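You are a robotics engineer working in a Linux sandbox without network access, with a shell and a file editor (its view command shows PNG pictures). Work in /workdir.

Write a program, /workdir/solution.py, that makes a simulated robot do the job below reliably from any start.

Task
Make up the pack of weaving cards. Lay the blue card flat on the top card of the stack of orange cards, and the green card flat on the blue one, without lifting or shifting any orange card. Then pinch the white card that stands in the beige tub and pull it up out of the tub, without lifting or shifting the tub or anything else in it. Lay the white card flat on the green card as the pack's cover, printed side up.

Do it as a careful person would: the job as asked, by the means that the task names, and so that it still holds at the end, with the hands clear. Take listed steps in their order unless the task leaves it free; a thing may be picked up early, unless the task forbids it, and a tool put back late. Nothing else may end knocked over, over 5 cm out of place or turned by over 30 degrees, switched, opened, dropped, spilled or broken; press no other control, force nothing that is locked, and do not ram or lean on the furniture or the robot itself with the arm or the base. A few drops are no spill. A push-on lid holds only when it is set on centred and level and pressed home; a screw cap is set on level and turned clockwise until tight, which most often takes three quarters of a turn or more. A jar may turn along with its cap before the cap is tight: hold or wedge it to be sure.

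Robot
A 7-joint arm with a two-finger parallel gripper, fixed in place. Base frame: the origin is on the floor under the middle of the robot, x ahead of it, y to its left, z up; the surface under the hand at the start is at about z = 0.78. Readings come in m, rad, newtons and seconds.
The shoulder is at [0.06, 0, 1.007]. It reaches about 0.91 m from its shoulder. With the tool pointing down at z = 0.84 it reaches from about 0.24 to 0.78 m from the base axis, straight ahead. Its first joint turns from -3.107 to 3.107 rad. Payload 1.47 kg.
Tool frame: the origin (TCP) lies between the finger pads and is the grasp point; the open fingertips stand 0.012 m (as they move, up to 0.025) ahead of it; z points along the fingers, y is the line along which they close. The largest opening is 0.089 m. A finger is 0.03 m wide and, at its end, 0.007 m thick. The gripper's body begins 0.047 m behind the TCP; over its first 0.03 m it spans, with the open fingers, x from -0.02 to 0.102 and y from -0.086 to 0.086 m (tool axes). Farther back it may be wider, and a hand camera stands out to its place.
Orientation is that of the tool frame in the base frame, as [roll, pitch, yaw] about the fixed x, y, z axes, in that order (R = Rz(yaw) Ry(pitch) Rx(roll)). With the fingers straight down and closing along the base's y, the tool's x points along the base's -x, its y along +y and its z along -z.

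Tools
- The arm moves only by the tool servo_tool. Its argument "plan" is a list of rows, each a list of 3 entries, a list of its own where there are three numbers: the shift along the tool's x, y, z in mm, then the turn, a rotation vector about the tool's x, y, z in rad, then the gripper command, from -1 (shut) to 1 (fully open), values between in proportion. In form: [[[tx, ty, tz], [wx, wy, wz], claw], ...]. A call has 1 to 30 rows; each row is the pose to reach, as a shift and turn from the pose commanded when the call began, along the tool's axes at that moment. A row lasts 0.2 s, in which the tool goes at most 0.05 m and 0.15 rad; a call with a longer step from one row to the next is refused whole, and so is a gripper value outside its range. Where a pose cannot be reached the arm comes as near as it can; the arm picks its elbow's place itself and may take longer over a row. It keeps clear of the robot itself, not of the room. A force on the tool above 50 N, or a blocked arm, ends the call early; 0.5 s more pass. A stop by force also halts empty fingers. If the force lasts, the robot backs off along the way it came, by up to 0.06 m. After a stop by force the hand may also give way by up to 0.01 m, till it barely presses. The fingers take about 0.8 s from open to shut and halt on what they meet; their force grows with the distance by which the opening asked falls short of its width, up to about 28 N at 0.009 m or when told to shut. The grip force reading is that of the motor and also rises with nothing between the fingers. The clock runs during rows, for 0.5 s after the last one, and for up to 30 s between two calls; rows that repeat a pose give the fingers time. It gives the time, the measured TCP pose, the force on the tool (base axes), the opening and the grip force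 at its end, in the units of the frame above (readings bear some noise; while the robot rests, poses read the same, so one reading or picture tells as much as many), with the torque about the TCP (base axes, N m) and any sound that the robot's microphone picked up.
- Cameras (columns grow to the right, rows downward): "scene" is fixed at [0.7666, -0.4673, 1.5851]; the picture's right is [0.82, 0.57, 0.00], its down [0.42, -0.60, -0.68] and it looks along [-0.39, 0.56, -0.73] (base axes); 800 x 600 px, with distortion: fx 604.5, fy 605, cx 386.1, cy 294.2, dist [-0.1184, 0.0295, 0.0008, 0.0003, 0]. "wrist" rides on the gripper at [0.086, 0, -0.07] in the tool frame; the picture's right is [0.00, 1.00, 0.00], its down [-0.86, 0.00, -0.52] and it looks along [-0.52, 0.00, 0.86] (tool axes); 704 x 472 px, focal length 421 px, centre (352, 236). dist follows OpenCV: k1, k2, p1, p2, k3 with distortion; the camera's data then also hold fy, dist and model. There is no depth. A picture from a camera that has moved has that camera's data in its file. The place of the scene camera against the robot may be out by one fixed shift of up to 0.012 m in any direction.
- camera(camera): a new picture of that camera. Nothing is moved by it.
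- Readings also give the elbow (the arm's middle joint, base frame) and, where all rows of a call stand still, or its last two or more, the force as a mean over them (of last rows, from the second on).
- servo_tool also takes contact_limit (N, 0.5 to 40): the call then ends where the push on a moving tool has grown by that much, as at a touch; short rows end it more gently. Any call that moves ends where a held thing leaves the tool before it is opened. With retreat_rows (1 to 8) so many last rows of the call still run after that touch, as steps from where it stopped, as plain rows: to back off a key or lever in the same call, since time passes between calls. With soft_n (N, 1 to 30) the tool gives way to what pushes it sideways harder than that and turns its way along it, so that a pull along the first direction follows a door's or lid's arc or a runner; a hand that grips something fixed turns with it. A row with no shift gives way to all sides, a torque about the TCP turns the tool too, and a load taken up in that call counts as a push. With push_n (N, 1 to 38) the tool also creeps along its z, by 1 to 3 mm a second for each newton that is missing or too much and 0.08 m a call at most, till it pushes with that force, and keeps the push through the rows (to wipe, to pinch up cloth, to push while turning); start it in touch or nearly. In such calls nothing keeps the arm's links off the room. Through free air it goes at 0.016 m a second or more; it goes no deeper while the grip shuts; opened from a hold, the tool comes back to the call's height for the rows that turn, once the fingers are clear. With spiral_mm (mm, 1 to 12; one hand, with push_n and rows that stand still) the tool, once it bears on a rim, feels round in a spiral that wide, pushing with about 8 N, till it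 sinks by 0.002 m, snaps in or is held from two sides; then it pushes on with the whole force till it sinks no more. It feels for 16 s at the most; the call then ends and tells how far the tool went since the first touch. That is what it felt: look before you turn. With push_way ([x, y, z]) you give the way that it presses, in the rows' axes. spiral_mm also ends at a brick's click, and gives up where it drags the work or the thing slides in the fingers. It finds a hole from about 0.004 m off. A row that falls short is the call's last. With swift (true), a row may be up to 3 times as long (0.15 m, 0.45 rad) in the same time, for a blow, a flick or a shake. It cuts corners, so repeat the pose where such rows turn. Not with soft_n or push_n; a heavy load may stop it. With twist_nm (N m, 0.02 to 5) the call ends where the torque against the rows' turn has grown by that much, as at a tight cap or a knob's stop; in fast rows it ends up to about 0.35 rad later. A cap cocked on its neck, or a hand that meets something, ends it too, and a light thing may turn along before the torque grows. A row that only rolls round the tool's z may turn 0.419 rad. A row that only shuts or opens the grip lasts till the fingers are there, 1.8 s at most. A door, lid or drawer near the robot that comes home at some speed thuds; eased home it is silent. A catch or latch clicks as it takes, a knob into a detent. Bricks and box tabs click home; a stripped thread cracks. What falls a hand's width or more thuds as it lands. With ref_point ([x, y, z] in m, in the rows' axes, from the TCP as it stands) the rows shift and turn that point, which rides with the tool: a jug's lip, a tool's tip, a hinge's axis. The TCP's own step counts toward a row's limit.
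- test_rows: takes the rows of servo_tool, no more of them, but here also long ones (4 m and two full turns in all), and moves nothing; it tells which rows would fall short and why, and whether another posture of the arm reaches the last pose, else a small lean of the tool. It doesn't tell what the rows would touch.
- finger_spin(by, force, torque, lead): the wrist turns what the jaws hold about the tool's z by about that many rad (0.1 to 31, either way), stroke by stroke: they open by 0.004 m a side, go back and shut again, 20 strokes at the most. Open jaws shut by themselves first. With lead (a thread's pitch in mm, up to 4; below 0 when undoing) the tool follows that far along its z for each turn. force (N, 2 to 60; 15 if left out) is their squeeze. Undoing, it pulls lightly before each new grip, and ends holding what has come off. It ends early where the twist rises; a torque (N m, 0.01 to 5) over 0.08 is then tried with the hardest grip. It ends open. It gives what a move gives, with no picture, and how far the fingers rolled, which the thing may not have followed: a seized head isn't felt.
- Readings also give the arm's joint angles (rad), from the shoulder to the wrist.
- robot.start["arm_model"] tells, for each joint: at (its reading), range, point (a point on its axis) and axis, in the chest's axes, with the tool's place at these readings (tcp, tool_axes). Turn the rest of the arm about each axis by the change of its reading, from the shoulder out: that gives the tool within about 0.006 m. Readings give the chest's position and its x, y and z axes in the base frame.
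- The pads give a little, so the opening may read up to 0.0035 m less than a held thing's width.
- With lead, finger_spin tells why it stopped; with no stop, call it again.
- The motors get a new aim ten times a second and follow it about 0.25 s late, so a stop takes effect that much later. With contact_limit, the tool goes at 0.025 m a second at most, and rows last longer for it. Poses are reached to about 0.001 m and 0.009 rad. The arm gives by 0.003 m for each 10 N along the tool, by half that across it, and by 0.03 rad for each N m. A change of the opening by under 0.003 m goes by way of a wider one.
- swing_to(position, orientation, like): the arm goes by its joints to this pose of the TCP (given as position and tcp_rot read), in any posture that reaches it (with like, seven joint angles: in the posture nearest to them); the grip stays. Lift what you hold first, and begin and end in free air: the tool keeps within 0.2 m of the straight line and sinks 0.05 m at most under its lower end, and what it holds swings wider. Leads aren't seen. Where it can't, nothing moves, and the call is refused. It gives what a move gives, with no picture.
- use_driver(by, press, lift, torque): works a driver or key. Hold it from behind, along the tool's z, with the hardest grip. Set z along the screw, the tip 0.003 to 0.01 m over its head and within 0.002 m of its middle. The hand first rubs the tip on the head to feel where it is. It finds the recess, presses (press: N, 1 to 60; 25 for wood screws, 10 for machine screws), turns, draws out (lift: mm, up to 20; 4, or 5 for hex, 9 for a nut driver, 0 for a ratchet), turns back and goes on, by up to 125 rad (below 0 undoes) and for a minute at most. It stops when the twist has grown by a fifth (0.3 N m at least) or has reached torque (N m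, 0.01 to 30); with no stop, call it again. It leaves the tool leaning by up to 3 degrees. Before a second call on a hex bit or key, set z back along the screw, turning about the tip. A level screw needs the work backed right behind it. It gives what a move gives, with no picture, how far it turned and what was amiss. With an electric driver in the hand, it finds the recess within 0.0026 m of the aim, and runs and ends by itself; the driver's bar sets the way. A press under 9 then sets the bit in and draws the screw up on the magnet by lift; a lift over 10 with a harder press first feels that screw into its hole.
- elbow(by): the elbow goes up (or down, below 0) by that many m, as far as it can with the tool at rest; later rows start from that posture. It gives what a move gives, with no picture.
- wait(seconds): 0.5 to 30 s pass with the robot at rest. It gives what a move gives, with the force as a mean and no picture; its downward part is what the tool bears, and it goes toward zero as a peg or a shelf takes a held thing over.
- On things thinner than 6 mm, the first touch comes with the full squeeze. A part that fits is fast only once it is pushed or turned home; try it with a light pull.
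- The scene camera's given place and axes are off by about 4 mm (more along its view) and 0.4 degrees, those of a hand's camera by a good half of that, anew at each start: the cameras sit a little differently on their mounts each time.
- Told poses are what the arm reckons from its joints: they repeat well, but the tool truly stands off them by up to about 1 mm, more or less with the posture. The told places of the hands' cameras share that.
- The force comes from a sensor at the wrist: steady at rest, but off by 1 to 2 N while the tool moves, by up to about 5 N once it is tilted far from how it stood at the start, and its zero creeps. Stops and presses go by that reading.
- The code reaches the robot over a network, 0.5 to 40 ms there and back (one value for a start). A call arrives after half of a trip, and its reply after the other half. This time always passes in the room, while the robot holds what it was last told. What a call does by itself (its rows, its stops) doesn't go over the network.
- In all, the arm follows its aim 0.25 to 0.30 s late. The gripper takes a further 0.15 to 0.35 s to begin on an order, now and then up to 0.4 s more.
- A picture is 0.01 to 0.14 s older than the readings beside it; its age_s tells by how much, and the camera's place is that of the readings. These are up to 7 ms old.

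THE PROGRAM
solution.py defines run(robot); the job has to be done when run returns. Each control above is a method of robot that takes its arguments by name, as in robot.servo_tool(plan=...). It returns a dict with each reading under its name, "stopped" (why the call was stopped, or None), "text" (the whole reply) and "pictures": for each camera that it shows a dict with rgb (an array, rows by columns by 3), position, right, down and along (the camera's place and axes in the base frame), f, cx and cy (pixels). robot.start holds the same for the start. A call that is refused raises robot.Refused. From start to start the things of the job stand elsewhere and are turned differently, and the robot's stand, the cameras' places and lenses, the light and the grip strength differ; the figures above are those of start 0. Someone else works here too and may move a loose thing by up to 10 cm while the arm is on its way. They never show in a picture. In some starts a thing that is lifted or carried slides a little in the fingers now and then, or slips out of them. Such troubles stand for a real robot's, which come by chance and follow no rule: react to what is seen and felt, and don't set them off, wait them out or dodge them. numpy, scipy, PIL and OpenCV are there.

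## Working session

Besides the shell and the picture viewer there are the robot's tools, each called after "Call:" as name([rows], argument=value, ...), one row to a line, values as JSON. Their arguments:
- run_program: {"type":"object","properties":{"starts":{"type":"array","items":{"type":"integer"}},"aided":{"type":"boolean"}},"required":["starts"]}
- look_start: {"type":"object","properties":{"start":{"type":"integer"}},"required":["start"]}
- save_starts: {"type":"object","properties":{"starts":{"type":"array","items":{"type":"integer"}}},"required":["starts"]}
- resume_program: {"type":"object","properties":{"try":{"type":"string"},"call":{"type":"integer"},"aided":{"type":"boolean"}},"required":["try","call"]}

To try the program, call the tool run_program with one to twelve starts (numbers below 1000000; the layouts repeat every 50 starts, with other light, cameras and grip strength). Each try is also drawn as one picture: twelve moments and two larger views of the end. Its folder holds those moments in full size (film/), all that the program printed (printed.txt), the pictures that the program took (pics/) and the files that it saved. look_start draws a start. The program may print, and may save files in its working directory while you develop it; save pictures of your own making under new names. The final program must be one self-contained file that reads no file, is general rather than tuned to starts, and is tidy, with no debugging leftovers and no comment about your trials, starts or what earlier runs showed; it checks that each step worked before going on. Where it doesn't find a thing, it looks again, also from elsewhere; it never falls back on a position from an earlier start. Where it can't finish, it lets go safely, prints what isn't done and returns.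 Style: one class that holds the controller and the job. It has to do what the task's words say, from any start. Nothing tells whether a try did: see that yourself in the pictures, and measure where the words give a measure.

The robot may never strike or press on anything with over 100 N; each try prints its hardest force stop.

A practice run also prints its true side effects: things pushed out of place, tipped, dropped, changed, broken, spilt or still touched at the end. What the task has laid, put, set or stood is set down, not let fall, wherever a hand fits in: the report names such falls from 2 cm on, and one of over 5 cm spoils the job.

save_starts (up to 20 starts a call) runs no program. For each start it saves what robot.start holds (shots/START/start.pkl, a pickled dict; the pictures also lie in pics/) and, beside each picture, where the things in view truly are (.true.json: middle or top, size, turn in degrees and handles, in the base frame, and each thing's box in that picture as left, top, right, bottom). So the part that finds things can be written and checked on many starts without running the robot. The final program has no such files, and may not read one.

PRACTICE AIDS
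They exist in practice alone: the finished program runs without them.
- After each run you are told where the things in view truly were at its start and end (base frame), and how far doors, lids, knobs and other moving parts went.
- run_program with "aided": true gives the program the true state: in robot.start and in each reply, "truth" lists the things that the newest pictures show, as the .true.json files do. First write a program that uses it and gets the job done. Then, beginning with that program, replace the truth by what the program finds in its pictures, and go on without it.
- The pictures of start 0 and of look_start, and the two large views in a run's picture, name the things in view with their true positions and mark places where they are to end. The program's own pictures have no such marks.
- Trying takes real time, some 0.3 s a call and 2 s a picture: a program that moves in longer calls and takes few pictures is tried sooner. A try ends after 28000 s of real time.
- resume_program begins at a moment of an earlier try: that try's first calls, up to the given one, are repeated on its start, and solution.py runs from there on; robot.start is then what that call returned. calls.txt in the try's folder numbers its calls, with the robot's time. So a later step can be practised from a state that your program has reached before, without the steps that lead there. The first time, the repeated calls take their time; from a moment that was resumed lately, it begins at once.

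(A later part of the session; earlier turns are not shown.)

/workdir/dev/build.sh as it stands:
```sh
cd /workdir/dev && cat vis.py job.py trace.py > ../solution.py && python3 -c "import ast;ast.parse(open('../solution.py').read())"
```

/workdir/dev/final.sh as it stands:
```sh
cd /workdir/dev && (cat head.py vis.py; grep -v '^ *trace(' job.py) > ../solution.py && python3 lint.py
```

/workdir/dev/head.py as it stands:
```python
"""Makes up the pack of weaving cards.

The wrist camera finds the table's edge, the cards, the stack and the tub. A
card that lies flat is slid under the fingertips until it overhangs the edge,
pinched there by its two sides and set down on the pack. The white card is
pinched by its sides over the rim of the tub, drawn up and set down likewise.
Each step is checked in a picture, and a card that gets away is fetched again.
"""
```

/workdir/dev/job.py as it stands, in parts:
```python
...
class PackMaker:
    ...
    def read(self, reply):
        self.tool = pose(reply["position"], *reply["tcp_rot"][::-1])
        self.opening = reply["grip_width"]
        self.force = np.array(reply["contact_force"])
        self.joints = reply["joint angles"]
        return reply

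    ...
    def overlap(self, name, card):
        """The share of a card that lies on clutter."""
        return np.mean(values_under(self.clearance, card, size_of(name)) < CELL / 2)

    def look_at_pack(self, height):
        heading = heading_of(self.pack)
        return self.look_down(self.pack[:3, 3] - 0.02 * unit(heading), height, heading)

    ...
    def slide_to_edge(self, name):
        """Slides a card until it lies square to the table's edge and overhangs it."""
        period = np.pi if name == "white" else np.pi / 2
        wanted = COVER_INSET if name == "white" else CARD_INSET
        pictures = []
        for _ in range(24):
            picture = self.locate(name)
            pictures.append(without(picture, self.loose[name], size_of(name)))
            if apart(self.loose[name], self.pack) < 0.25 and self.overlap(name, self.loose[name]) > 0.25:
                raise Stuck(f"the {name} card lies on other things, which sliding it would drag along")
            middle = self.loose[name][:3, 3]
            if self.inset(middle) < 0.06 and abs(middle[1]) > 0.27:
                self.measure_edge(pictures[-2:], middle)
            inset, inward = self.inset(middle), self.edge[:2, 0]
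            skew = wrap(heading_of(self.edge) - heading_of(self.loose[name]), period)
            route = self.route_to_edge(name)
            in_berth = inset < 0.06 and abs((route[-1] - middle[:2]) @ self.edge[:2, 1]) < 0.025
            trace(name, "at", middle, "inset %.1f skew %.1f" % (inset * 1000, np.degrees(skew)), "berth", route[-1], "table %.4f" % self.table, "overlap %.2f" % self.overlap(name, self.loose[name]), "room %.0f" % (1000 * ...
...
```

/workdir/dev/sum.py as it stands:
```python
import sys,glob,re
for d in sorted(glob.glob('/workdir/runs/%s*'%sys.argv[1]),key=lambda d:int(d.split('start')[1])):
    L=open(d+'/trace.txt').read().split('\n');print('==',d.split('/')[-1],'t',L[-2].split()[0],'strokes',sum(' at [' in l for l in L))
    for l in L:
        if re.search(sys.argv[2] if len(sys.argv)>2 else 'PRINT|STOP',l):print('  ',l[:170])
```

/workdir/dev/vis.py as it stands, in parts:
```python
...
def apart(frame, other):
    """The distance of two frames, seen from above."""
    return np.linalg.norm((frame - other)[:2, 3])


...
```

Call:
run_program(starts=[82,76,74])

```text
start 82: the program ran to its end; ended at 287 s after 233 calls; force stops 0; side effects: blank blue on the floor; blank green on the floor; blank green was dropped, not set down; blank blue was dropped, not set down; stock card doesn't lie flat; picture: runs/048_start82/film.png
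truly, at the start (base frame, m): blue card blank middle [0.36, 0.485, 0.78], turned -135.0 degrees; weaving card middle [0.749, 0.271, 0.789], turned -83.0 degrees; green card blank middle [0.431, 0.36, 0.78], turned -58.0 degrees; pasteboard stock card middle [0.449, 0.11, 0.845], turned -165.0 degrees; waste tub middle [0.423, 0.103, 0.828], turned 105.0 degrees
truly, at the end (base frame, m): weaving card middle [0.749, 0.271, 0.789], turned -83.0 degrees; pasteboard stock card middle [0.449, 0.11, 0.845], turned -165.0 degrees; waste tub middle [0.423, 0.103, 0.828], turned 105.0 degrees; blue bead jar lid middle [0.35, -0.46, 0.837], turned -90.0 degrees; bead dish middle [0.5, -0.42, 0.796], turned -90.0 degrees; blue bead jar middle [0.35, -0.46, 0.81], turned -90.0 degrees; bead scale tare button middle [0.654, -0.325, 0.799], slid to -0.0 (shut 0.0, open 0.002); red bead jar lid middle [0.37, -0.58, 0.837], turned -90.0 degrees; resin pendant mould middle [0.64, -0.46, 0.785], turned -82.0 degrees; rose bead packet middle [0.54, -0.6, 0.785], turned -95.0 degrees; bead scale middle [0.74, -0.27, 0.789], turned -90.0 degrees; teal bead packet middle [0.64, -0.6, 0.785], turned -86.0 degrees
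truly, parts that move: bead box lid turns from 0 (shut) to 170 (open) degrees: -0 at the start, -0 to -0 on the way, -0 at the end; bead scale tare button slides from 0 (shut) to 2 (open) mm: -0 at the start, -0 to -0 on the way, -0 at the end
The blue card: test drop.
The blue card: the fingers have missed it.
The blue card: it is nowhere to be seen.
The blue card: it is nowhere to be seen.
The blue card: it is nowhere to be seen.
The blue card: it is nowhere to be seen.
Stopped: the blue card could not be laid.
Not done: the pack lacks the blue, the green card.

start 76: the program ran to its end; ended at 326 s after 260 calls; force stops 0; side effects: blank blue on the floor; blank green on the floor; stock card doesn't lie flat; picture: runs/048_start76/film.png
truly, at the start (base frame, m): blue card blank middle [0.302, 0.594, 0.78], turned 50.0 degrees; weaving card middle [0.699, 0.321, 0.789], turned -83.0 degrees; green card blank middle [0.459, 0.363, 0.78], turned 99.0 degrees; pasteboard stock card middle [0.431, -0.004, 0.845], turned 139.0 degrees; waste tub middle [0.411, 0.014, 0.828], turned 49.0 degrees; brass bead bangle middle [0.411, 0.014, 0.787], turned 49.0 degrees; bead box lid middle [0.621, 0.173, 0.805], turned to -0.0 degrees (shut 0.0, open 170.0); red bead box middle [0.621, 0.17, 0.792], turned -91.0 degrees; measuring jug middle [0.76, -0.078, 0.852], turned 180.0 degrees; black bead bag middle [0.73, 0.115, 0.786], turned -90.0 degrees; bead scale tare button middle [0.604, -0.275, 0.799], slid to -0.0 (shut 0.0, open 0.002); gold bugle bead bag middle [0.73, 0.166, 0.783], turned -90.0 degrees; bead scale middle [0.69, -0.22, 0.789], turned -90.0 degrees
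truly, at the end (base frame, m): blue card blank middle [0.115, 0.28, 0.0], turned -2.0 degrees; weaving card middle [0.699, 0.321, 0.789], turned -83.0 degrees; green card blank middle [0.329, 0.565, 0.0], turned 8.0 degrees; pasteboard stock card middle [0.431, -0.004, 0.845], turned 139.0 degrees; waste tub middle [0.411, 0.014, 0.828], turned 49.0 degrees; bead dish middle [0.45, -0.37, 0.796], turned -90.0 degrees; blue bead jar lid middle [0.3, -0.41, 0.837], turned -90.0 degrees; bead scale tare button middle [0.604, -0.275, 0.799], slid to -0.0 (shut 0.0, open 0.002); resin pendant mould middle [0.59, -0.41, 0.785], turned -82.0 degrees; red bead jar lid middle [0.32, -0.53, 0.837], turned -90.0 degrees; blue bead jar middle [0.3, -0.41, 0.81], turned -90.0 degrees; rose bead packet middle [0.49, -0.55, 0.785], turned -95.0 degrees; teal bead packet middle [0.59, -0.55, 0.785], turned -86.0 degrees; red bead jar middle [0.32, -0.53, 0.81], turned -90.0 degrees; bead scale middle [0.69, -0.22, 0.789], turned -90.0 degrees; teaspoon middle [0.35, -0.62, 0.787], turned 0.0 degrees
truly, parts that move: bead box lid turns from 0 (shut) to 170 (open) degrees: -0 at the start, -0 to -0 on the way, -0 at the end; bead scale tare button slides from 0 (shut) to 2 (open) mm: -0 at the start, -0 to -0 on the way, -0 at the end; cleaner start key slides from 0 (shut) to 2 (open) mm: -0 at the start, -0 to -0 on the way, -0 at the end
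The blue card: test drop.
The blue card: it is nowhere to be seen.
The blue card: it is nowhere to be seen.
The blue card: it is nowhere to be seen.
The blue card: it is nowhere to be seen.
The blue card: it is nowhere to be seen.
Stopped: the blue card could not be laid.
Not done: the pack lacks the blue, the green card.

start 74: the program ran to its end; ended at 155 s after 113 calls; force stops 0; side effects: stock card doesn't lie flat; picture: runs/048_start74/film.png
truly, at the start (base frame, m): blue card blank middle [0.277, 0.249, 0.78], turned -53.0 degrees; weaving card middle [0.699, 0.221, 0.789], turned -83.0 degrees; green card blank middle [0.33, 0.149, 0.78], turned -27.0 degrees; pasteboard stock card middle [0.348, -0.193, 0.845], turned -95.0 degrees; waste tub middle [0.346, -0.219, 0.828], turned 175.0 degrees; threading chart middle [0.583, 0.27, 0.78], its own corners [[0.527, 0.36, 0.78], [0.521, 0.184, 0.78], [0.639, 0.18, 0.78], [0.645, 0.356, 0.78]], 100% lying open; lace bobbin bag middle [0.629, 0.417, 0.789], turned -90.0 degrees; drop spindle middle [0.72, 0.429, 0.796], turned -13.0 degrees
truly, at the end (base frame, m): blue card blank middle [0.698, 0.22, 0.79], turned -83.0 degrees; weaving card middle [0.699, 0.22, 0.789], turned -83.0 degrees; green card blank middle [0.698, 0.22, 0.791], turned 7.0 degrees; pasteboard stock card middle [0.348, -0.193, 0.845], turned -95.0 degrees; waste tub middle [0.346, -0.219, 0.828], turned 175.0 degrees; weaving card middle [0.699, 0.222, 0.788], turned -83.0 degrees; weaving card middle [0.7, 0.221, 0.787], turned -84.0 degrees; weaving card middle [0.7, 0.221, 0.785], turned -84.0 degrees; weaving card middle [0.701, 0.22, 0.784], turned -82.0 degrees; weaving card middle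 [0.702, 0.22, 0.783], turned -79.0 degrees; weaving card middle [0.703, 0.219, 0.781], turned -77.0 degrees; weaving card middle [0.703, 0.219, 0.78], turned -73.0 degrees; threading chart middle [0.583, 0.27, 0.78], its own corners [[0.527, 0.36, 0.78], [0.521, 0.184, 0.78], [0.639, 0.18, 0.78], [0.645, 0.356, 0.78]], 100% lying open; bead box lid middle [0.621, 0.073, 0.805], turned to -0.0 degrees (shut 0.0, open 170.0); clear seed bead bag middle [0.732, 0.132, 0.783], turned -90.0 degrees; drop spindle middle [0.72, 0.429, 0.796], turned -13.0 degrees
truly, parts that move: bead scale tare button slides from 0 (shut) to 2 (open) mm: -0 at the start, -0 to -0 on the way, -0 at the end; bead box lid turns from 0 (shut) to 170 (open) degrees: -0 at the start, -0 to -0 on the way, -0 at the end
The blue card: the hand has not arrived (out of reach).
The pack is made up: blue, green and the white cover.
```

```bash
cd /workdir/dev; python3 sum.py 048_start[78][62] 'blue at|still|pinch|TEST' | cut -c1-125 | awk '/==/{p=0;print} /TEST/{p=1} p'
```

```text
== 048_start76 t 326 strokes 9
   82 TEST drop (0.03, 0.02)
   95 blue at [0.486 0.384 0.781] inset 266.0 skew -5.7 berth [0.26 0.47] table 0.7798 overlap 0.00 room -24
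   100 still blue 1.00
   108 blue at [0.482 0.436 0.781] inset 262.2 skew -6.0 berth [0.26 0.47] table 0.7798 overlap 0.00 room 10
   113 still blue 1.00
   122 blue at [0.439 0.468 0.781] inset 218.6 skew -6.9 berth [0.26 0.47] table 0.7798 overlap 0.00 room 46
   127 still blue 1.00
   136 blue at [0.322 0.47  0.781] inset 101.4 skew -0.8 berth [0.26 0.47] table 0.7798 overlap 0.00 room 101
   141 still blue 1.00
== 048_start82 t 287 strokes 9
   71 TEST drop (0.005, 0.008)
   84 blue at [0.436 0.37  0.781] inset 165.2 skew -5.0 berth [0.31 0.46] table 0.7798 overlap 0.00 room -24
   89 still blue 1.00
   97 blue at [0.439 0.415 0.781] inset 167.8 skew -4.2 berth [0.31 0.46] table 0.7798 overlap 0.00 room -7
   102 still blue 1.00
   110 blue at [0.423 0.454 0.781] inset 152.0 skew -4.8 berth [0.31 0.46] table 0.7798 overlap 0.00 room 33
   115 still blue 1.00
   124 blue at [0.309 0.462 0.781] inset 36.8 skew -1.9 berth [0.31 0.46] table 0.7798 overlap 0.00 room 88
   129 still blue 1.00
   134 blue at [0.28  0.461 0.781] inset 9.0 skew 0.1 berth [0.31 0.46] table 0.7798 overlap 0.00 room 112
   140 before pinch [-1.216 -0.231  0.   ] q 1.00
   144 pinch 0.0515 of 0.0584 [-2.6 -1.   3.8]
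```

```bash
cd /workdir/dev; python3 - <<'E'
def edit(fn,pairs):
    s=open(fn).read()
    for a,b in pairs:
        assert s.count(a)==1,(a,s.count(a)); s=s.replace(a,b)
    open(fn,'w').write(s)
edit('job.py',[('''    def look_at_pack(''','''    def lies_on_something(self, name):
        """Whether much of a loose card lies on another one or on the things round the pack."""
        card = self.loose[name]
        on_card = any(apart(card, other) < 0.045 for key, other in self.loose.items() if key != name)
        return on_card or (apart(card, self.pack) < 0.25 and self.overlap(name, card) > 0.25)

    def look_at_pack('''),
('''            if apart(self.loose[name], self.pack) < 0.25 and self.overlap(name, self.loose[name]) > 0.25:
''','''            if self.lies_on_something(name):
'''),
])
E
sh final.sh; sh build.sh
```

```text
1231 lines
```

Call:
run_program(starts=[80])

```text
start 80: the program ran to its end; ended at 200 s after 146 calls; force stops 0; side effects: none; picture: runs/049_start80/film.png
truly, at the start (base frame, m): blue card blank middle [0.482, 0.446, 0.78], turned 10.0 degrees; weaving card middle [0.749, 0.271, 0.789], turned -83.0 degrees; green card blank middle [0.441, 0.213, 0.78], turned 177.0 degrees; pasteboard stock card middle [0.375, -0.102, 0.845], turned 4.0 degrees; waste tub middle [0.402, -0.1, 0.828], turned -86.0 degrees; brass bead bangle middle [0.402, -0.1, 0.787], turned -86.0 degrees; bead box lid middle [0.671, 0.123, 0.805], turned to -0.0 degrees (shut 0.0, open 170.0); red bead box middle [0.671, 0.12, 0.792], turned -91.0 degrees
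truly, at the end (base frame, m): pasteboard stock card middle [0.749, 0.271, 0.792], turned 7.0 degrees; waste tub middle [0.402, -0.1, 0.828], turned -86.0 degrees; brass bead bangle middle [0.402, -0.1, 0.787], turned -86.0 degrees; bead scale tare button middle [0.654, -0.325, 0.799], slid to -0.0 (shut 0.0, open 0.002); bead dish middle [0.5, -0.42, 0.796], turned -90.0 degrees; bead box lid middle [0.671, 0.123, 0.805], turned to -0.0 degrees (shut 0.0, open 170.0); red bead box middle [0.671, 0.12, 0.792], turned -91.0 degrees; blue bead jar lid middle [0.35, -0.46, 0.837], turned -90.0 degrees; blue bead jar middle [0.35, -0.46, 0.81], turned -90.0 degrees; bead scale middle [0.74, -0.27, 0.789], turned -90.0 degrees; measuring jug middle [0.81, -0.128, 0.852], turned 180.0 degrees; black bead bag middle [0.78, 0.065, 0.786], turned -90.0 degrees; resin pendant mould middle [0.64, -0.46, 0.785], turned -82.0 degrees
truly, parts that move: bead box lid turns from 0 (shut) to 170 (open) degrees: -0 at the start, -0 to -0 on the way, -0 at the end; bead scale tare button slides from 0 (shut) to 2 (open) mm: -0 at the start, -0 to -0 on the way, -0 at the end
The pack is made up: blue, green and the white cover.
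```

Call:
run_program(starts=[81,83,85,86,87,88,89,100,103,104,106,107])

```text
start 81: the program ran to its end; ended at 226 s after 162 calls; force stops 0; side effects: none; picture: runs/050_start81/film.png
truly, at the start (base frame, m): blue card blank middle [0.503, 0.382, 0.78], turned 128.0 degrees; weaving card middle [0.799, 0.221, 0.789], turned -83.0 degrees; green card blank middle [0.349, -0.034, 0.78], turned -6.0 degrees; pasteboard stock card middle [0.603, -0.031, 0.845], turned -177.0 degrees; waste tub middle [0.576, -0.032, 0.828], turned 93.0 degrees; brass bead bangle middle [0.576, -0.032, 0.787], turned 93.0 degrees; bead box lid middle [0.721, 0.073, 0.805], turned to -0.0 degrees (shut 0.0, open 170.0); red bead box middle [0.721, 0.07, 0.792], turned -91.0 degrees
truly, at the end (base frame, m): pasteboard stock card middle [0.798, 0.221, 0.792], turned 7.0 degrees; waste tub middle [0.576, -0.032, 0.828], turned 93.0 degrees; brass bead bangle middle [0.576, -0.032, 0.787], turned 93.0 degrees; bead box lid middle [0.721, 0.073, 0.805], turned to -0.0 degrees (shut 0.0, open 170.0); red bead box middle [0.721, 0.07, 0.792], turned -91.0 degrees; black bead bag middle [0.83, 0.015, 0.786], turned -90.0 degrees; gold bugle bead bag middle [0.83, 0.066, 0.783], turned -90.0 degrees; threading chart middle [0.683, 0.27, 0.78], its own corners [[0.627, 0.36, 0.78], [0.621, 0.184, 0.78], [0.739, 0.18, 0.78], [0.745, 0.356, 0.78]], 100% lying open; clear seed bead bag middle [0.832, 0.132, 0.783], turned -90.0 degrees; measuring jug middle [0.86, -0.178, 0.852], turned 180.0 degrees; weaving card middle [0.802, 0.22, 0.783], turned -79.0 degrees; weaving card middle [0.803, 0.219, 0.781], turned -77.0 degrees; large pompom ring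 middle [0.903, -0.002, 0.781], turned -90.0 degrees; small pompom ring middle [0.906, 0.002, 0.783], turned -90.0 degrees; bead scale middle [0.79, -0.32, 0.789], turned -90.0 degrees; shell disc bag middle [0.921, 0.094, 0.784], turned -90.0 degrees
truly, parts that move: bead box lid turns from 0 (shut) to 170 (open) degrees: -0 at the start, -0 to -0 on the way, -0 at the end
The pack is made up: blue, green and the white cover.

start 83: the program ran to its end; ended at 189 s after 138 calls; force stops 0; side effects: none; picture: runs/050_start83/film.png
truly, at the start (base frame, m): blue card blank middle [0.367, 0.365, 0.78], turned -49.0 degrees; weaving card middle [0.749, 0.271, 0.789], turned -83.0 degrees; green card blank middle [0.378, 0.182, 0.78], turned 106.0 degrees; pasteboard stock card middle [0.44, -0.11, 0.845], turned -44.0 degrees; waste tub middle [0.459, -0.128, 0.828], turned -134.0 degrees; bead box lid middle [0.671, 0.123, 0.805], turned to -0.0 degrees (shut 0.0, open 170.0); brass bead bangle middle [0.459, -0.128, 0.787], turned -134.0 degrees; red bead box middle [0.671, 0.12, 0.792], turned -91.0 degrees; threading chart middle [0.633, 0.32, 0.78], its own corners [[0.577, 0.41, 0.78], [0.571, 0.234, 0.78], [0.689, 0.23, 0.78], [0.695, 0.406, 0.78]], 100% lying open
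truly, at the end (base frame, m): pasteboard stock card middle [0.749, 0.271, 0.792], turned 6.0 degrees; waste tub middle [0.459, -0.128, 0.828], turned -134.0 degrees; brass bead bangle middle [0.459, -0.128, 0.787], turned -134.0 degrees; bead scale tare button middle [0.654, -0.325, 0.799], slid to -0.0 (shut 0.0, open 0.002); bead dish middle [0.5, -0.42, 0.796], turned -90.0 degrees; bead scale middle [0.74, -0.27, 0.789], turned -90.0 degrees; blue bead jar lid middle [0.35, -0.46, 0.837], turned -90.0 degrees; bead box lid middle [0.671, 0.123, 0.805], turned to -0.0 degrees (shut 0.0, open 170.0); red bead box middle [0.671, 0.12, 0.792], turned -91.0 degrees; blue bead jar middle [0.35, -0.46, 0.81], turned -90.0 degrees; measuring jug middle [0.81, -0.128, 0.852], turned 180.0 degrees; black bead bag middle [0.78, 0.065, 0.786], turned -90.0 degrees; resin pendant mould middle [0.64, -0.46, 0.785], turned -82.0 degrees; gold bugle bead bag middle [0.78, 0.116, 0.783], turned -90.0 degrees
truly, parts that move: bead box lid turns from 0 (shut) to 170 (open) degrees: -0 at the start, -0 to -0 on the way, -0 at the end; bead scale tare button slides from 0 (shut) to 2 (open) mm: -0 at the start, -0 to -0 on the way, -0 at the end
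The pack is made up: blue, green and the white cover.

start 85: the program ran to its end; ended at 208 s after 154 calls; force stops 0; side effects: none; picture: runs/050_start85/film.png
truly, at the start (base frame, m): blue card blank middle [0.537, 0.439, 0.78], turned 175.0 degrees; weaving card middle [0.799, 0.271, 0.789], turned -83.0 degrees; green card blank middle [0.508, 0.231, 0.78], turned 137.0 degrees; pasteboard stock card middle [0.387, 0.032, 0.845], turned 59.0 degrees; waste tub middle [0.401, 0.055, 0.828], turned -31.0 degrees
truly, at the end (base frame, m): pasteboard stock card middle [0.798, 0.271, 0.792], turned 7.0 degrees; waste tub middle [0.401, 0.055, 0.828], turned -31.0 degrees; brass bead bangle middle [0.401, 0.055, 0.787], turned -31.0 degrees; bead box lid middle [0.721, 0.123, 0.805], turned to -0.0 degrees (shut 0.0, open 170.0); red bead box middle [0.721, 0.12, 0.792], turned -91.0 degrees; threading chart middle [0.683, 0.32, 0.78], its own corners [[0.627, 0.41, 0.78], [0.621, 0.234, 0.78], [0.739, 0.23, 0.78], [0.745, 0.406, 0.78]], 100% lying open; black bead bag middle [0.83, 0.065, 0.786], turned -90.0 degrees
truly, parts that move: bead box lid turns from 0 (shut) to 170 (open) degrees: -0 at the start, -0 to -0 on the way, -0 at the end
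The pack is made up: blue, green and the white cover.

start 86: the program ran to its end; ended at 198 s after 146 calls; force stops 0; side effects: none; picture: runs/050_start86/film.png
truly, at the start (base frame, m): blue card blank middle [0.449, 0.45, 0.78], turned 130.0 degrees; weaving card middle [0.699, 0.271, 0.789], turned -83.0 degrees; green card blank middle [0.32, 0.39, 0.78], turned -180.0 degrees; pasteboard stock card middle [0.441, 0.146, 0.845], turned 166.0 degrees; waste tub middle [0.415, 0.152, 0.828], turned 76.0 degrees; brass bead bangle middle [0.415, 0.152, 0.787], turned 76.0 degrees; bead box lid middle [0.621, 0.123, 0.805], turned to -0.0 degrees (shut 0.0, open 170.0); red bead box middle [0.621, 0.12, 0.792], turned -91.0 degrees
truly, at the end (base frame, m): pasteboard stock card middle [0.699, 0.271, 0.792], turned 7.0 degrees; waste tub middle [0.415, 0.152, 0.828], turned 76.0 degrees; brass bead bangle middle [0.415, 0.152, 0.787], turned 76.0 degrees; bead box lid middle [0.621, 0.123, 0.805], turned to -0.0 degrees (shut 0.0, open 170.0); red bead box middle [0.621, 0.12, 0.792], turned -91.0 degrees; threading chart middle [0.583, 0.32, 0.78], its own corners [[0.527, 0.41, 0.78], [0.521, 0.234, 0.78], [0.639, 0.23, 0.78], [0.645, 0.406, 0.78]], 100% lying open; weaving card middle [0.703, 0.269, 0.78], turned -73.0 degrees; clear seed bead bag middle [0.732, 0.182, 0.783], turned -90.0 degrees; gold bugle bead bag middle [0.73, 0.116, 0.783], turned -90.0 degrees; black bead bag middle [0.73, 0.065, 0.786], turned -90.0 degrees; lace bobbin bag middle [0.629, 0.467, 0.789], turned -90.0 degrees; drop spindle middle [0.72, 0.479, 0.796], turned -13.0 degrees; old shell piece bag middle [0.736, 0.373, 0.786], turned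 -90.0 degrees; amber bead bag middle [0.808, 0.226, 0.786], turned -90.0 degrees; shell disc bag middle [0.821, 0.144, 0.784], turned -90.0 degrees; large pompom ring middle [0.803, 0.049, 0.781], turned -90.0 degrees
truly, parts that move: bead box lid turns from 0 (shut) to 170 (open) degrees: -0 at the start, -0 to -0 on the way, -0 at the end; bead scale tare button slides from 0 (shut) to 2 (open) mm: -0 at the start, -0 to -0 on the way, -0 at the end
The pack is made up: blue, green and the white cover.

start 87: the program ran to its end; ended at 226 s after 162 calls; force stops 0; side effects: none; picture: runs/050_start87/film.png
truly, at the start (base frame, m): blue card blank middle [0.493, 0.427, 0.78], turned -140.0 degrees; weaving card middle [0.749, 0.271, 0.789], turned -83.0 degrees; green card blank middle [0.295, -0.013, 0.78], turned -5.0 degrees; pasteboard stock card middle [0.497, -0.116, 0.845], turned -2.0 degrees; waste tub middle [0.524, -0.117, 0.828], turned -92.0 degrees; brass bead bangle middle [0.524, -0.117, 0.787], turned -92.0 degrees; bead box lid middle [0.671, 0.123, 0.805], turned to -0.0 degrees (shut 0.0, open 170.0); red bead box middle [0.671, 0.12, 0.792], turned -91.0 degrees
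truly, at the end (base frame, m): pasteboard stock card middle [0.749, 0.271, 0.792], turned 7.0 degrees; waste tub middle [0.524, -0.117, 0.828], turned -92.0 degrees; brass bead bangle middle [0.524, -0.117, 0.787], turned -92.0 degrees; bead scale tare button middle [0.654, -0.325, 0.799], slid to -0.0 (shut 0.0, open 0.002); bead box lid middle [0.671, 0.123, 0.805], turned to -0.0 degrees (shut 0.0, open 170.0); bead scale middle [0.74, -0.27, 0.789], turned -90.0 degrees; red bead box middle [0.671, 0.12, 0.792], turned -91.0 degrees; measuring jug middle [0.81, -0.128, 0.852], turned 180.0 degrees; black bead bag middle [0.78, 0.065, 0.786], turned -90.0 degrees; blue bead jar lid middle [0.35, -0.46, 0.837], turned -90.0 degrees; resin pendant mould middle [0.64, -0.46, 0.785], turned -82.0 degrees; gold bugle bead bag middle [0.78, 0.116, 0.783], turned -90.0 degrees; large pompom ring middle [0.853, 0.049, 0.781], turned -90.0 degrees; small pompom ring middle [0.856, 0.052, 0.783], turned -90.0 degrees; clear seed bead bag middle [0.782, 0.182, 0.783], turned -90.0 degrees
truly, parts that move: bead box lid turns from 0 (shut) to 170 (open) degrees: -0 at the start, -0 to -0 on the way, -0 at the end; bead scale tare button slides from 0 (shut) to 2 (open) mm: -0 at the start, -0 to -0 on the way, -0 at the end
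The pack is made up: blue, green and the white cover.

start 88: the program ran to its end; ended at 225 s after 169 calls; force stops 0; side effects: none; picture: runs/050_start88/film.png
truly, at the start (base frame, m): blue card blank middle [0.413, 0.233, 0.78], turned -63.0 degrees; weaving card middle [0.699, 0.271, 0.789], turned -83.0 degrees; green card blank middle [0.296, 0.273, 0.78], turned -89.0 degrees; pasteboard stock card middle [0.307, 0.054, 0.838], turned 34.0 degrees; waste tub middle [0.317, 0.061, 0.828], turned -54.0 degrees; threading chart middle [0.583, 0.32, 0.78], its own corners [[0.527, 0.41, 0.78], [0.521, 0.235, 0.78], [0.639, 0.23, 0.78], [0.645, 0.406, 0.78]], 100% lying open; lace bobbin bag middle [0.629, 0.467, 0.789], turned -90.0 degrees; drop spindle middle [0.72, 0.479, 0.796], turned -13.0 degrees; bead box lid middle [0.621, 0.123, 0.805], turned to -0.0 degrees (shut 0.0, open 170.0); weaving card middle [0.699, 0.271, 0.789], turned -83.0 degrees; weaving card middle [0.699, 0.272, 0.788], turned -83.0 degrees; weaving card middle [0.7, 0.271, 0.786], turned -83.0 degrees; weaving card middle [0.7, 0.271, 0.785], turned -84.0 degrees; weaving card middle [0.701, 0.27, 0.784], turned -82.0 degrees; weaving card middle [0.702, 0.27, 0.783], turned -80.0 degrees; weaving card middle [0.703, 0.269, 0.781], turned -77.0 degrees
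truly, at the end (base frame, m): pasteboard stock card middle [0.698, 0.271, 0.792], turned 7.0 degrees; waste tub middle [0.317, 0.061, 0.828], turned -54.0 degrees; brass bead bangle middle [0.317, 0.061, 0.787], turned -54.0 degrees; bead box lid middle [0.621, 0.123, 0.805], turned to -0.0 degrees (shut 0.0, open 170.0); red bead box middle [0.621, 0.12, 0.792], turned -91.0 degrees; threading chart middle [0.583, 0.32, 0.78], its own corners [[0.527, 0.41, 0.78], [0.521, 0.235, 0.78], [0.639, 0.23, 0.78], [0.645, 0.406, 0.78]], 100% lying open; black bead bag middle [0.73, 0.065, 0.786], turned -90.0 degrees; gold bugle bead bag middle [0.73, 0.116, 0.783], turned -90.0 degrees; clear seed bead bag middle [0.732, 0.182, 0.783], turned -90.0 degrees; measuring jug middle [0.76, -0.128, 0.852], turned 180.0 degrees
truly, parts that move: bead box lid turns from 0 (shut) to 170 (open) degrees: -0 at the start, -0 to -0 on the way, -0 at the end; bead scale tare button slides from 0 (shut) to 2 (open) mm: -0 at the start, -0 to -0 on the way, -0 at the end
The white card: the card has left the fingers.
The pack is made up: blue, green and the white cover.

start 89: the program ran to its end; ended at 219 s after 165 calls; force stops 0; side effects: none; picture: runs/050_start89/film.png
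truly, at the start (base frame, m): blue card blank middle [0.352, 0.437, 0.78], turned -150.0 degrees; weaving card middle [0.699, 0.271, 0.789], turned -83.0 degrees; green card blank middle [0.263, 0.038, 0.78], turned -148.0 degrees; pasteboard stock card middle [0.365, 0.098, 0.845], turned -12.0 degrees; waste tub middle [0.391, 0.092, 0.828], turned -102.0 degrees
truly, at the end (base frame, m): pasteboard stock card middle [0.699, 0.271, 0.792], turned 7.0 degrees; waste tub middle [0.391, 0.092, 0.828], turned -102.0 degrees; brass bead bangle middle [0.391, 0.092, 0.787], turned -102.0 degrees; bead box lid middle [0.621, 0.123, 0.805], turned to -0.0 degrees (shut 0.0, open 170.0); red bead box middle [0.621, 0.12, 0.792], turned -91.0 degrees; threading chart middle [0.583, 0.32, 0.78], its own corners [[0.527, 0.41, 0.78], [0.521, 0.234, 0.78], [0.639, 0.23, 0.78], [0.645, 0.406, 0.78]], 100% lying open; black bead bag middle [0.73, 0.065, 0.786], turned -90.0 degrees; gold bugle bead bag middle [0.73, 0.116, 0.783], turned -90.0 degrees; clear seed bead bag middle [0.732, 0.182, 0.783], turned -90.0 degrees; weaving card middle [0.702, 0.269, 0.782], turned -81.0 degrees; large pompom ring middle [0.803, 0.049, 0.781], turned -90.0 degrees; small pompom ring middle [0.806, 0.052, 0.783], turned -90.0 degrees; measuring jug middle [0.76, -0.128, 0.852], turned 180.0 degrees; shell disc bag middle [0.821, 0.144, 0.784], turned -90.0 degrees; amber bead bag middle [0.808, 0.226, 0.786], turned -90.0 degrees
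truly, parts that move: bead scale tare button slides from 0 (shut) to 2 (open) mm: -0 at the start, -0 to -0 on the way, -0 at the end; bead box lid turns from 0 (shut) to 170 (open) degrees: -0 at the start, -0 to -0 on the way, -0 at the end
The pack is made up: blue, green and the white cover.

start 100: the program ran to its end; ended at 379 s after 270 calls; force stops 0; side effects: none; picture: runs/050_start100/film.png
truly, at the start (base frame, m): blue card blank middle [0.542, 0.303, 0.781], turned 158.0 degrees; weaving card middle [0.749, 0.221, 0.789], turned -83.0 degrees; green card blank middle [0.546, 0.132, 0.78], turned 41.0 degrees; pasteboard stock card middle [0.397, -0.17, 0.845], turned 85.0 degrees; waste tub middle [0.399, -0.143, 0.828], turned -5.0 degrees; brass bead bangle middle [0.399, -0.143, 0.787], turned -5.0 degrees; bead scale tare button middle [0.654, -0.375, 0.799], slid to -0.0 (shut 0.0, open 0.002); bead dish middle [0.5, -0.47, 0.796], turned -90.0 degrees; blue bead jar lid middle [0.35, -0.51, 0.837], turned -90.0 degrees; bead scale middle [0.74, -0.32, 0.789], turned -90.0 degrees; blue bead jar middle [0.35, -0.51, 0.81], turned -90.0 degrees; measuring jug middle [0.81, -0.178, 0.852], turned 180.0 degrees; resin pendant mould middle [0.64, -0.51, 0.785], turned -82.0 degrees; bead box lid middle [0.671, 0.073, 0.805], turned to -0.0 degrees (shut 0.0, open 170.0); red bead box middle [0.671, 0.07, 0.792], turned -91.0 degrees
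truly, at the end (base frame, m): pasteboard stock card middle [0.749, 0.221, 0.792], turned 7.0 degrees; waste tub middle [0.399, -0.143, 0.828], turned -5.0 degrees; brass bead bangle middle [0.399, -0.143, 0.787], turned -5.0 degrees; bead scale tare button middle [0.654, -0.375, 0.799], slid to -0.0 (shut 0.0, open 0.002); bead box lid middle [0.671, 0.073, 0.805], turned to -0.0 degrees (shut 0.0, open 170.0); bead dish middle [0.5, -0.47, 0.796], turned -90.0 degrees; red bead box middle [0.671, 0.07, 0.792], turned -91.0 degrees; blue bead jar lid middle [0.35, -0.51, 0.837], turned -90.0 degrees; blue bead jar middle [0.35, -0.51, 0.81], turned -90.0 degrees; bead scale middle [0.74, -0.32, 0.789], turned -90.0 degrees; measuring jug middle [0.81, -0.178, 0.852], turned 180.0 degrees; black bead bag middle [0.78, 0.015, 0.786], turned -90.0 degrees
truly, parts that move: bead scale tare button slides from 0 (shut) to 2 (open) mm: -0 at the start, -0 to -0 on the way, -0 at the end; bead box lid turns from 0 (shut) to 170 (open) degrees: -0 at the start, -0 to -0 on the way, -0 at the end
The blue card: the card has left the fingers.
The green card: the card has left the fingers.
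The pack is made up: blue, green and the white cover.

start 103: the program ran to its end; ended at 203 s after 147 calls; force stops 0; side effects: none; picture: runs/050_start103/film.png
truly, at the start (base frame, m): blue card blank middle [0.436, 0.4, 0.78], turned -55.0 degrees; weaving card middle [0.699, 0.221, 0.789], turned -83.0 degrees; green card blank middle [0.405, 0.244, 0.78], turned -114.0 degrees; pasteboard stock card middle [0.426, 0.038, 0.845], turned 62.0 degrees; waste tub middle [0.439, 0.061, 0.828], turned -28.0 degrees; threading chart middle [0.583, 0.27, 0.78], its own corners [[0.527, 0.36, 0.78], [0.521, 0.185, 0.78], [0.639, 0.18, 0.78], [0.645, 0.356, 0.78]], 100% lying open; lace bobbin bag middle [0.629, 0.417, 0.789], turned -90.0 degrees; drop spindle middle [0.72, 0.429, 0.796], turned -13.0 degrees; brass bead bangle middle [0.439, 0.061, 0.787], turned -28.0 degrees; weaving card middle [0.699, 0.221, 0.789], turned -83.0 degrees; weaving card middle [0.699, 0.222, 0.788], turned -83.0 degrees; weaving card middle [0.699, 0.221, 0.787], turned -84.0 degrees; weaving card middle [0.7, 0.221, 0.786], turned -83.0 degrees; weaving card middle [0.7, 0.221, 0.785], turned -84.0 degrees; weaving card middle [0.701, 0.22, 0.784], turned -82.0 degrees; weaving card middle [0.702, 0.22, 0.783], turned -80.0 degrees
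truly, at the end (base frame, m): pasteboard stock card middle [0.698, 0.221, 0.792], turned 7.0 degrees; waste tub middle [0.439, 0.061, 0.828], turned -28.0 degrees; brass bead bangle middle [0.439, 0.061, 0.787], turned -28.0 degrees; bead box lid middle [0.621, 0.073, 0.805], turned to -0.0 degrees (shut 0.0, open 170.0); red bead box middle [0.621, 0.07, 0.792], turned -91.0 degrees; threading chart middle [0.583, 0.27, 0.78], its own corners [[0.527, 0.36, 0.78], [0.521, 0.185, 0.78], [0.639, 0.18, 0.78], [0.645, 0.356, 0.78]], 100% lying open; black bead bag middle [0.73, 0.015, 0.786], turned -90.0 degrees; gold bugle bead bag middle [0.73, 0.066, 0.783], turned -90.0 degrees; clear seed bead bag middle [0.732, 0.132, 0.783], turned -90.0 degrees; shell disc bag middle [0.821, 0.094, 0.784], turned -90.0 degrees; amber bead bag middle [0.807, 0.176, 0.786], turned -90.0 degrees; old shell piece bag middle [0.736, 0.323, 0.786], turned -90.0 degrees; drop spindle middle [0.72, 0.429, 0.796], turned -13.0 degrees; green bead bag middle [0.805, 0.229, 0.786], turned -90.0 degrees; lace bobbin bag middle [0.629, 0.417, 0.789], turned -90.0 degrees
truly, parts that move: bead scale tare button slides from 0 (shut) to 2 (open) mm: -0 at the start, -0 to -0 on the way, -0 at the end; bead box lid turns from 0 (shut) to 170 (open) degrees: -0 at the start, -0 to -0 on the way, -0 at the end
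The pack is made up: blue, green and the white cover.

start 104: the program ran to its end; ended at 215 s after 152 calls; force stops 0; side effects: none; picture: runs/050_start104/film.png
truly, at the start (base frame, m): blue card blank middle [0.532, 0.298, 0.78], turned -158.0 degrees; weaving card middle [0.799, 0.271, 0.789], turned -83.0 degrees; green card blank middle [0.38, 0.298, 0.78], turned 88.0 degrees; pasteboard stock card middle [0.588, 0.101, 0.845], turned -144.0 degrees; waste tub middle [0.566, 0.085, 0.828], turned 126.0 degrees; brass bead bangle middle [0.566, 0.085, 0.787], turned 126.0 degrees; bead box lid middle [0.721, 0.123, 0.805], turned to -0.0 degrees (shut 0.0, open 170.0); red bead box middle [0.721, 0.12, 0.792], turned -91.0 degrees
truly, at the end (base frame, m): pasteboard stock card middle [0.799, 0.271, 0.792], turned 7.0 degrees; waste tub middle [0.566, 0.085, 0.828], turned 126.0 degrees; brass bead bangle middle [0.566, 0.085, 0.787], turned 126.0 degrees; bead box lid middle [0.721, 0.123, 0.805], turned to -0.0 degrees (shut 0.0, open 170.0); red bead box middle [0.721, 0.12, 0.792], turned -91.0 degrees; threading chart middle [0.683, 0.32, 0.78], its own corners [[0.627, 0.41, 0.78], [0.621, 0.234, 0.78], [0.739, 0.23, 0.78], [0.745, 0.406, 0.78]], 100% lying open; black bead bag middle [0.83, 0.065, 0.786], turned -90.0 degrees; gold bugle bead bag middle [0.83, 0.116, 0.783], turned -90.0 degrees; clear seed bead bag middle [0.832, 0.182, 0.783], turned -90.0 degrees; large pompom ring middle [0.903, 0.048, 0.781], turned -90.0 degrees; small pompom ring middle [0.906, 0.052, 0.783], turned -90.0 degrees; measuring jug middle [0.86, -0.128, 0.852], turned 180.0 degrees; shell disc bag middle [0.921, 0.144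, 0.784], turned -90.0 degrees; amber bead bag middle [0.908, 0.226, 0.786], turned -90.0 degrees; brown waxed cord middle [0.946, 0.123, 0.79]; green bead bag middle [0.905, 0.279, 0.786], turned -90.0 degrees
truly, parts that move: bead box lid turns from 0 (shut) to 170 (open) degrees: -0 at the start, -0 to -0 on the way, -0 at the end
The pack is made up: blue, green and the white cover.

start 106: the program ran to its end; ended at 195 s after 147 calls; force stops 0; side effects: none; picture: runs/050_start106/film.png
truly, at the start (base frame, m): blue card blank middle [0.405, 0.448, 0.78], turned 145.0 degrees; weaving card middle [0.799, 0.321, 0.789], turned -83.0 degrees; green card blank middle [0.488, 0.435, 0.78], turned -113.0 degrees; pasteboard stock card middle [0.524, 0.172, 0.845], turned -43.0 degrees; waste tub middle [0.543, 0.154, 0.828], turned -133.0 degrees; brass bead bangle middle [0.543, 0.154, 0.787], turned -133.0 degrees; bead box lid middle [0.721, 0.173, 0.805], turned to -0.0 degrees (shut 0.0, open 170.0); red bead box middle [0.721, 0.17, 0.792], turned -91.0 degrees; threading chart middle [0.683, 0.37, 0.78], its own corners [[0.627, 0.46, 0.78], [0.621, 0.284, 0.78], [0.739, 0.28, 0.78], [0.745, 0.456, 0.78]], 100% lying open
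truly, at the end (base frame, m): pasteboard stock card middle [0.799, 0.319, 0.792], turned 6.0 degrees; waste tub middle [0.543, 0.154, 0.828], turned -133.0 degrees; brass bead bangle middle [0.543, 0.154, 0.787], turned -133.0 degrees; bead box lid middle [0.721, 0.173, 0.805], turned to -0.0 degrees (shut 0.0, open 170.0); red bead box middle [0.721, 0.17, 0.792], turned -91.0 degrees; threading chart middle [0.683, 0.37, 0.78], its own corners [[0.627, 0.46, 0.78], [0.621, 0.284, 0.78], [0.739, 0.28, 0.78], [0.745, 0.456, 0.78]], 100% lying open; black bead bag middle [0.83, 0.115, 0.786], turned -90.0 degrees; gold bugle bead bag middle [0.83, 0.166, 0.783], turned -90.0 degrees; clear seed bead bag middle [0.832, 0.232, 0.783], turned -90.0 degrees; large pompom ring middle [0.903, 0.098, 0.781], turned -90.0 degrees; small pompom ring middle [0.906, 0.102, 0.783], turned -90.0 degrees; shell disc bag middle [0.921, 0.194, 0.784], turned -90.0 degrees; amber bead bag middle [0.908, 0.276, 0.786], turned -90.0 degrees; measuring jug middle [0.86, -0.078, 0.852], turned 180.0 degrees; lace bobbin bag middle [0.729, 0.517, 0.789], turned -90.0 degrees; drop spindle middle [0.82, 0.529, 0.796], turned -13.0 degrees
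truly, parts that move: bead box lid turns from 0 (shut) to 170 (open) degrees: -0 at the start, -0 to -0 on the way, -0 at the end
The pack is made up: blue, green and the white cover.

start 107: the program ran to its end; ended at 216 s after 155 calls; force stops 0; side effects: none; picture: runs/050_start107/film.png
truly, at the start (base frame, m): blue card blank middle [0.386, 0.365, 0.78], turned 49.0 degrees; weaving card middle [0.799, 0.221, 0.789], turned -83.0 degrees; green card blank middle [0.507, 0.255, 0.78], turned -4.0 degrees; pasteboard stock card middle [0.46, -0.173, 0.845], turned 156.0 degrees; waste tub middle [0.436, -0.162, 0.828], turned 66.0 degrees
truly, at the end (base frame, m): pasteboard stock card middle [0.798, 0.219, 0.792], turned 7.0 degrees; waste tub middle [0.436, -0.162, 0.828], turned 66.0 degrees; brass bead bangle middle [0.436, -0.162, 0.787], turned 66.0 degrees; bead dish middle [0.55, -0.47, 0.796], turned -90.0 degrees; bead scale tare button middle [0.704, -0.375, 0.799], slid to -0.0 (shut 0.0, open 0.002); bead box lid middle [0.721, 0.073, 0.805], turned to -0.0 degrees (shut 0.0, open 170.0); red bead box middle [0.721, 0.07, 0.792], turned -91.0 degrees; bead scale middle [0.79, -0.32, 0.789], turned -90.0 degrees
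truly, parts that move: bead box lid turns from 0 (shut) to 170 (open) degrees: -0 at the start, -0 to -0 on the way, -0 at the end; bead scale tare button slides from 0 (shut) to 2 (open) mm: -0 at the start, -0 to -0 on the way, -0 at the end
The pack is made up: blue, green and the white cover.
```

```bash
cd /workdir; sh dev/final.sh; wc -l solution.py; grep -n "trace" solution.py | head
```

```text
1231 lines
1230 solution.py
```

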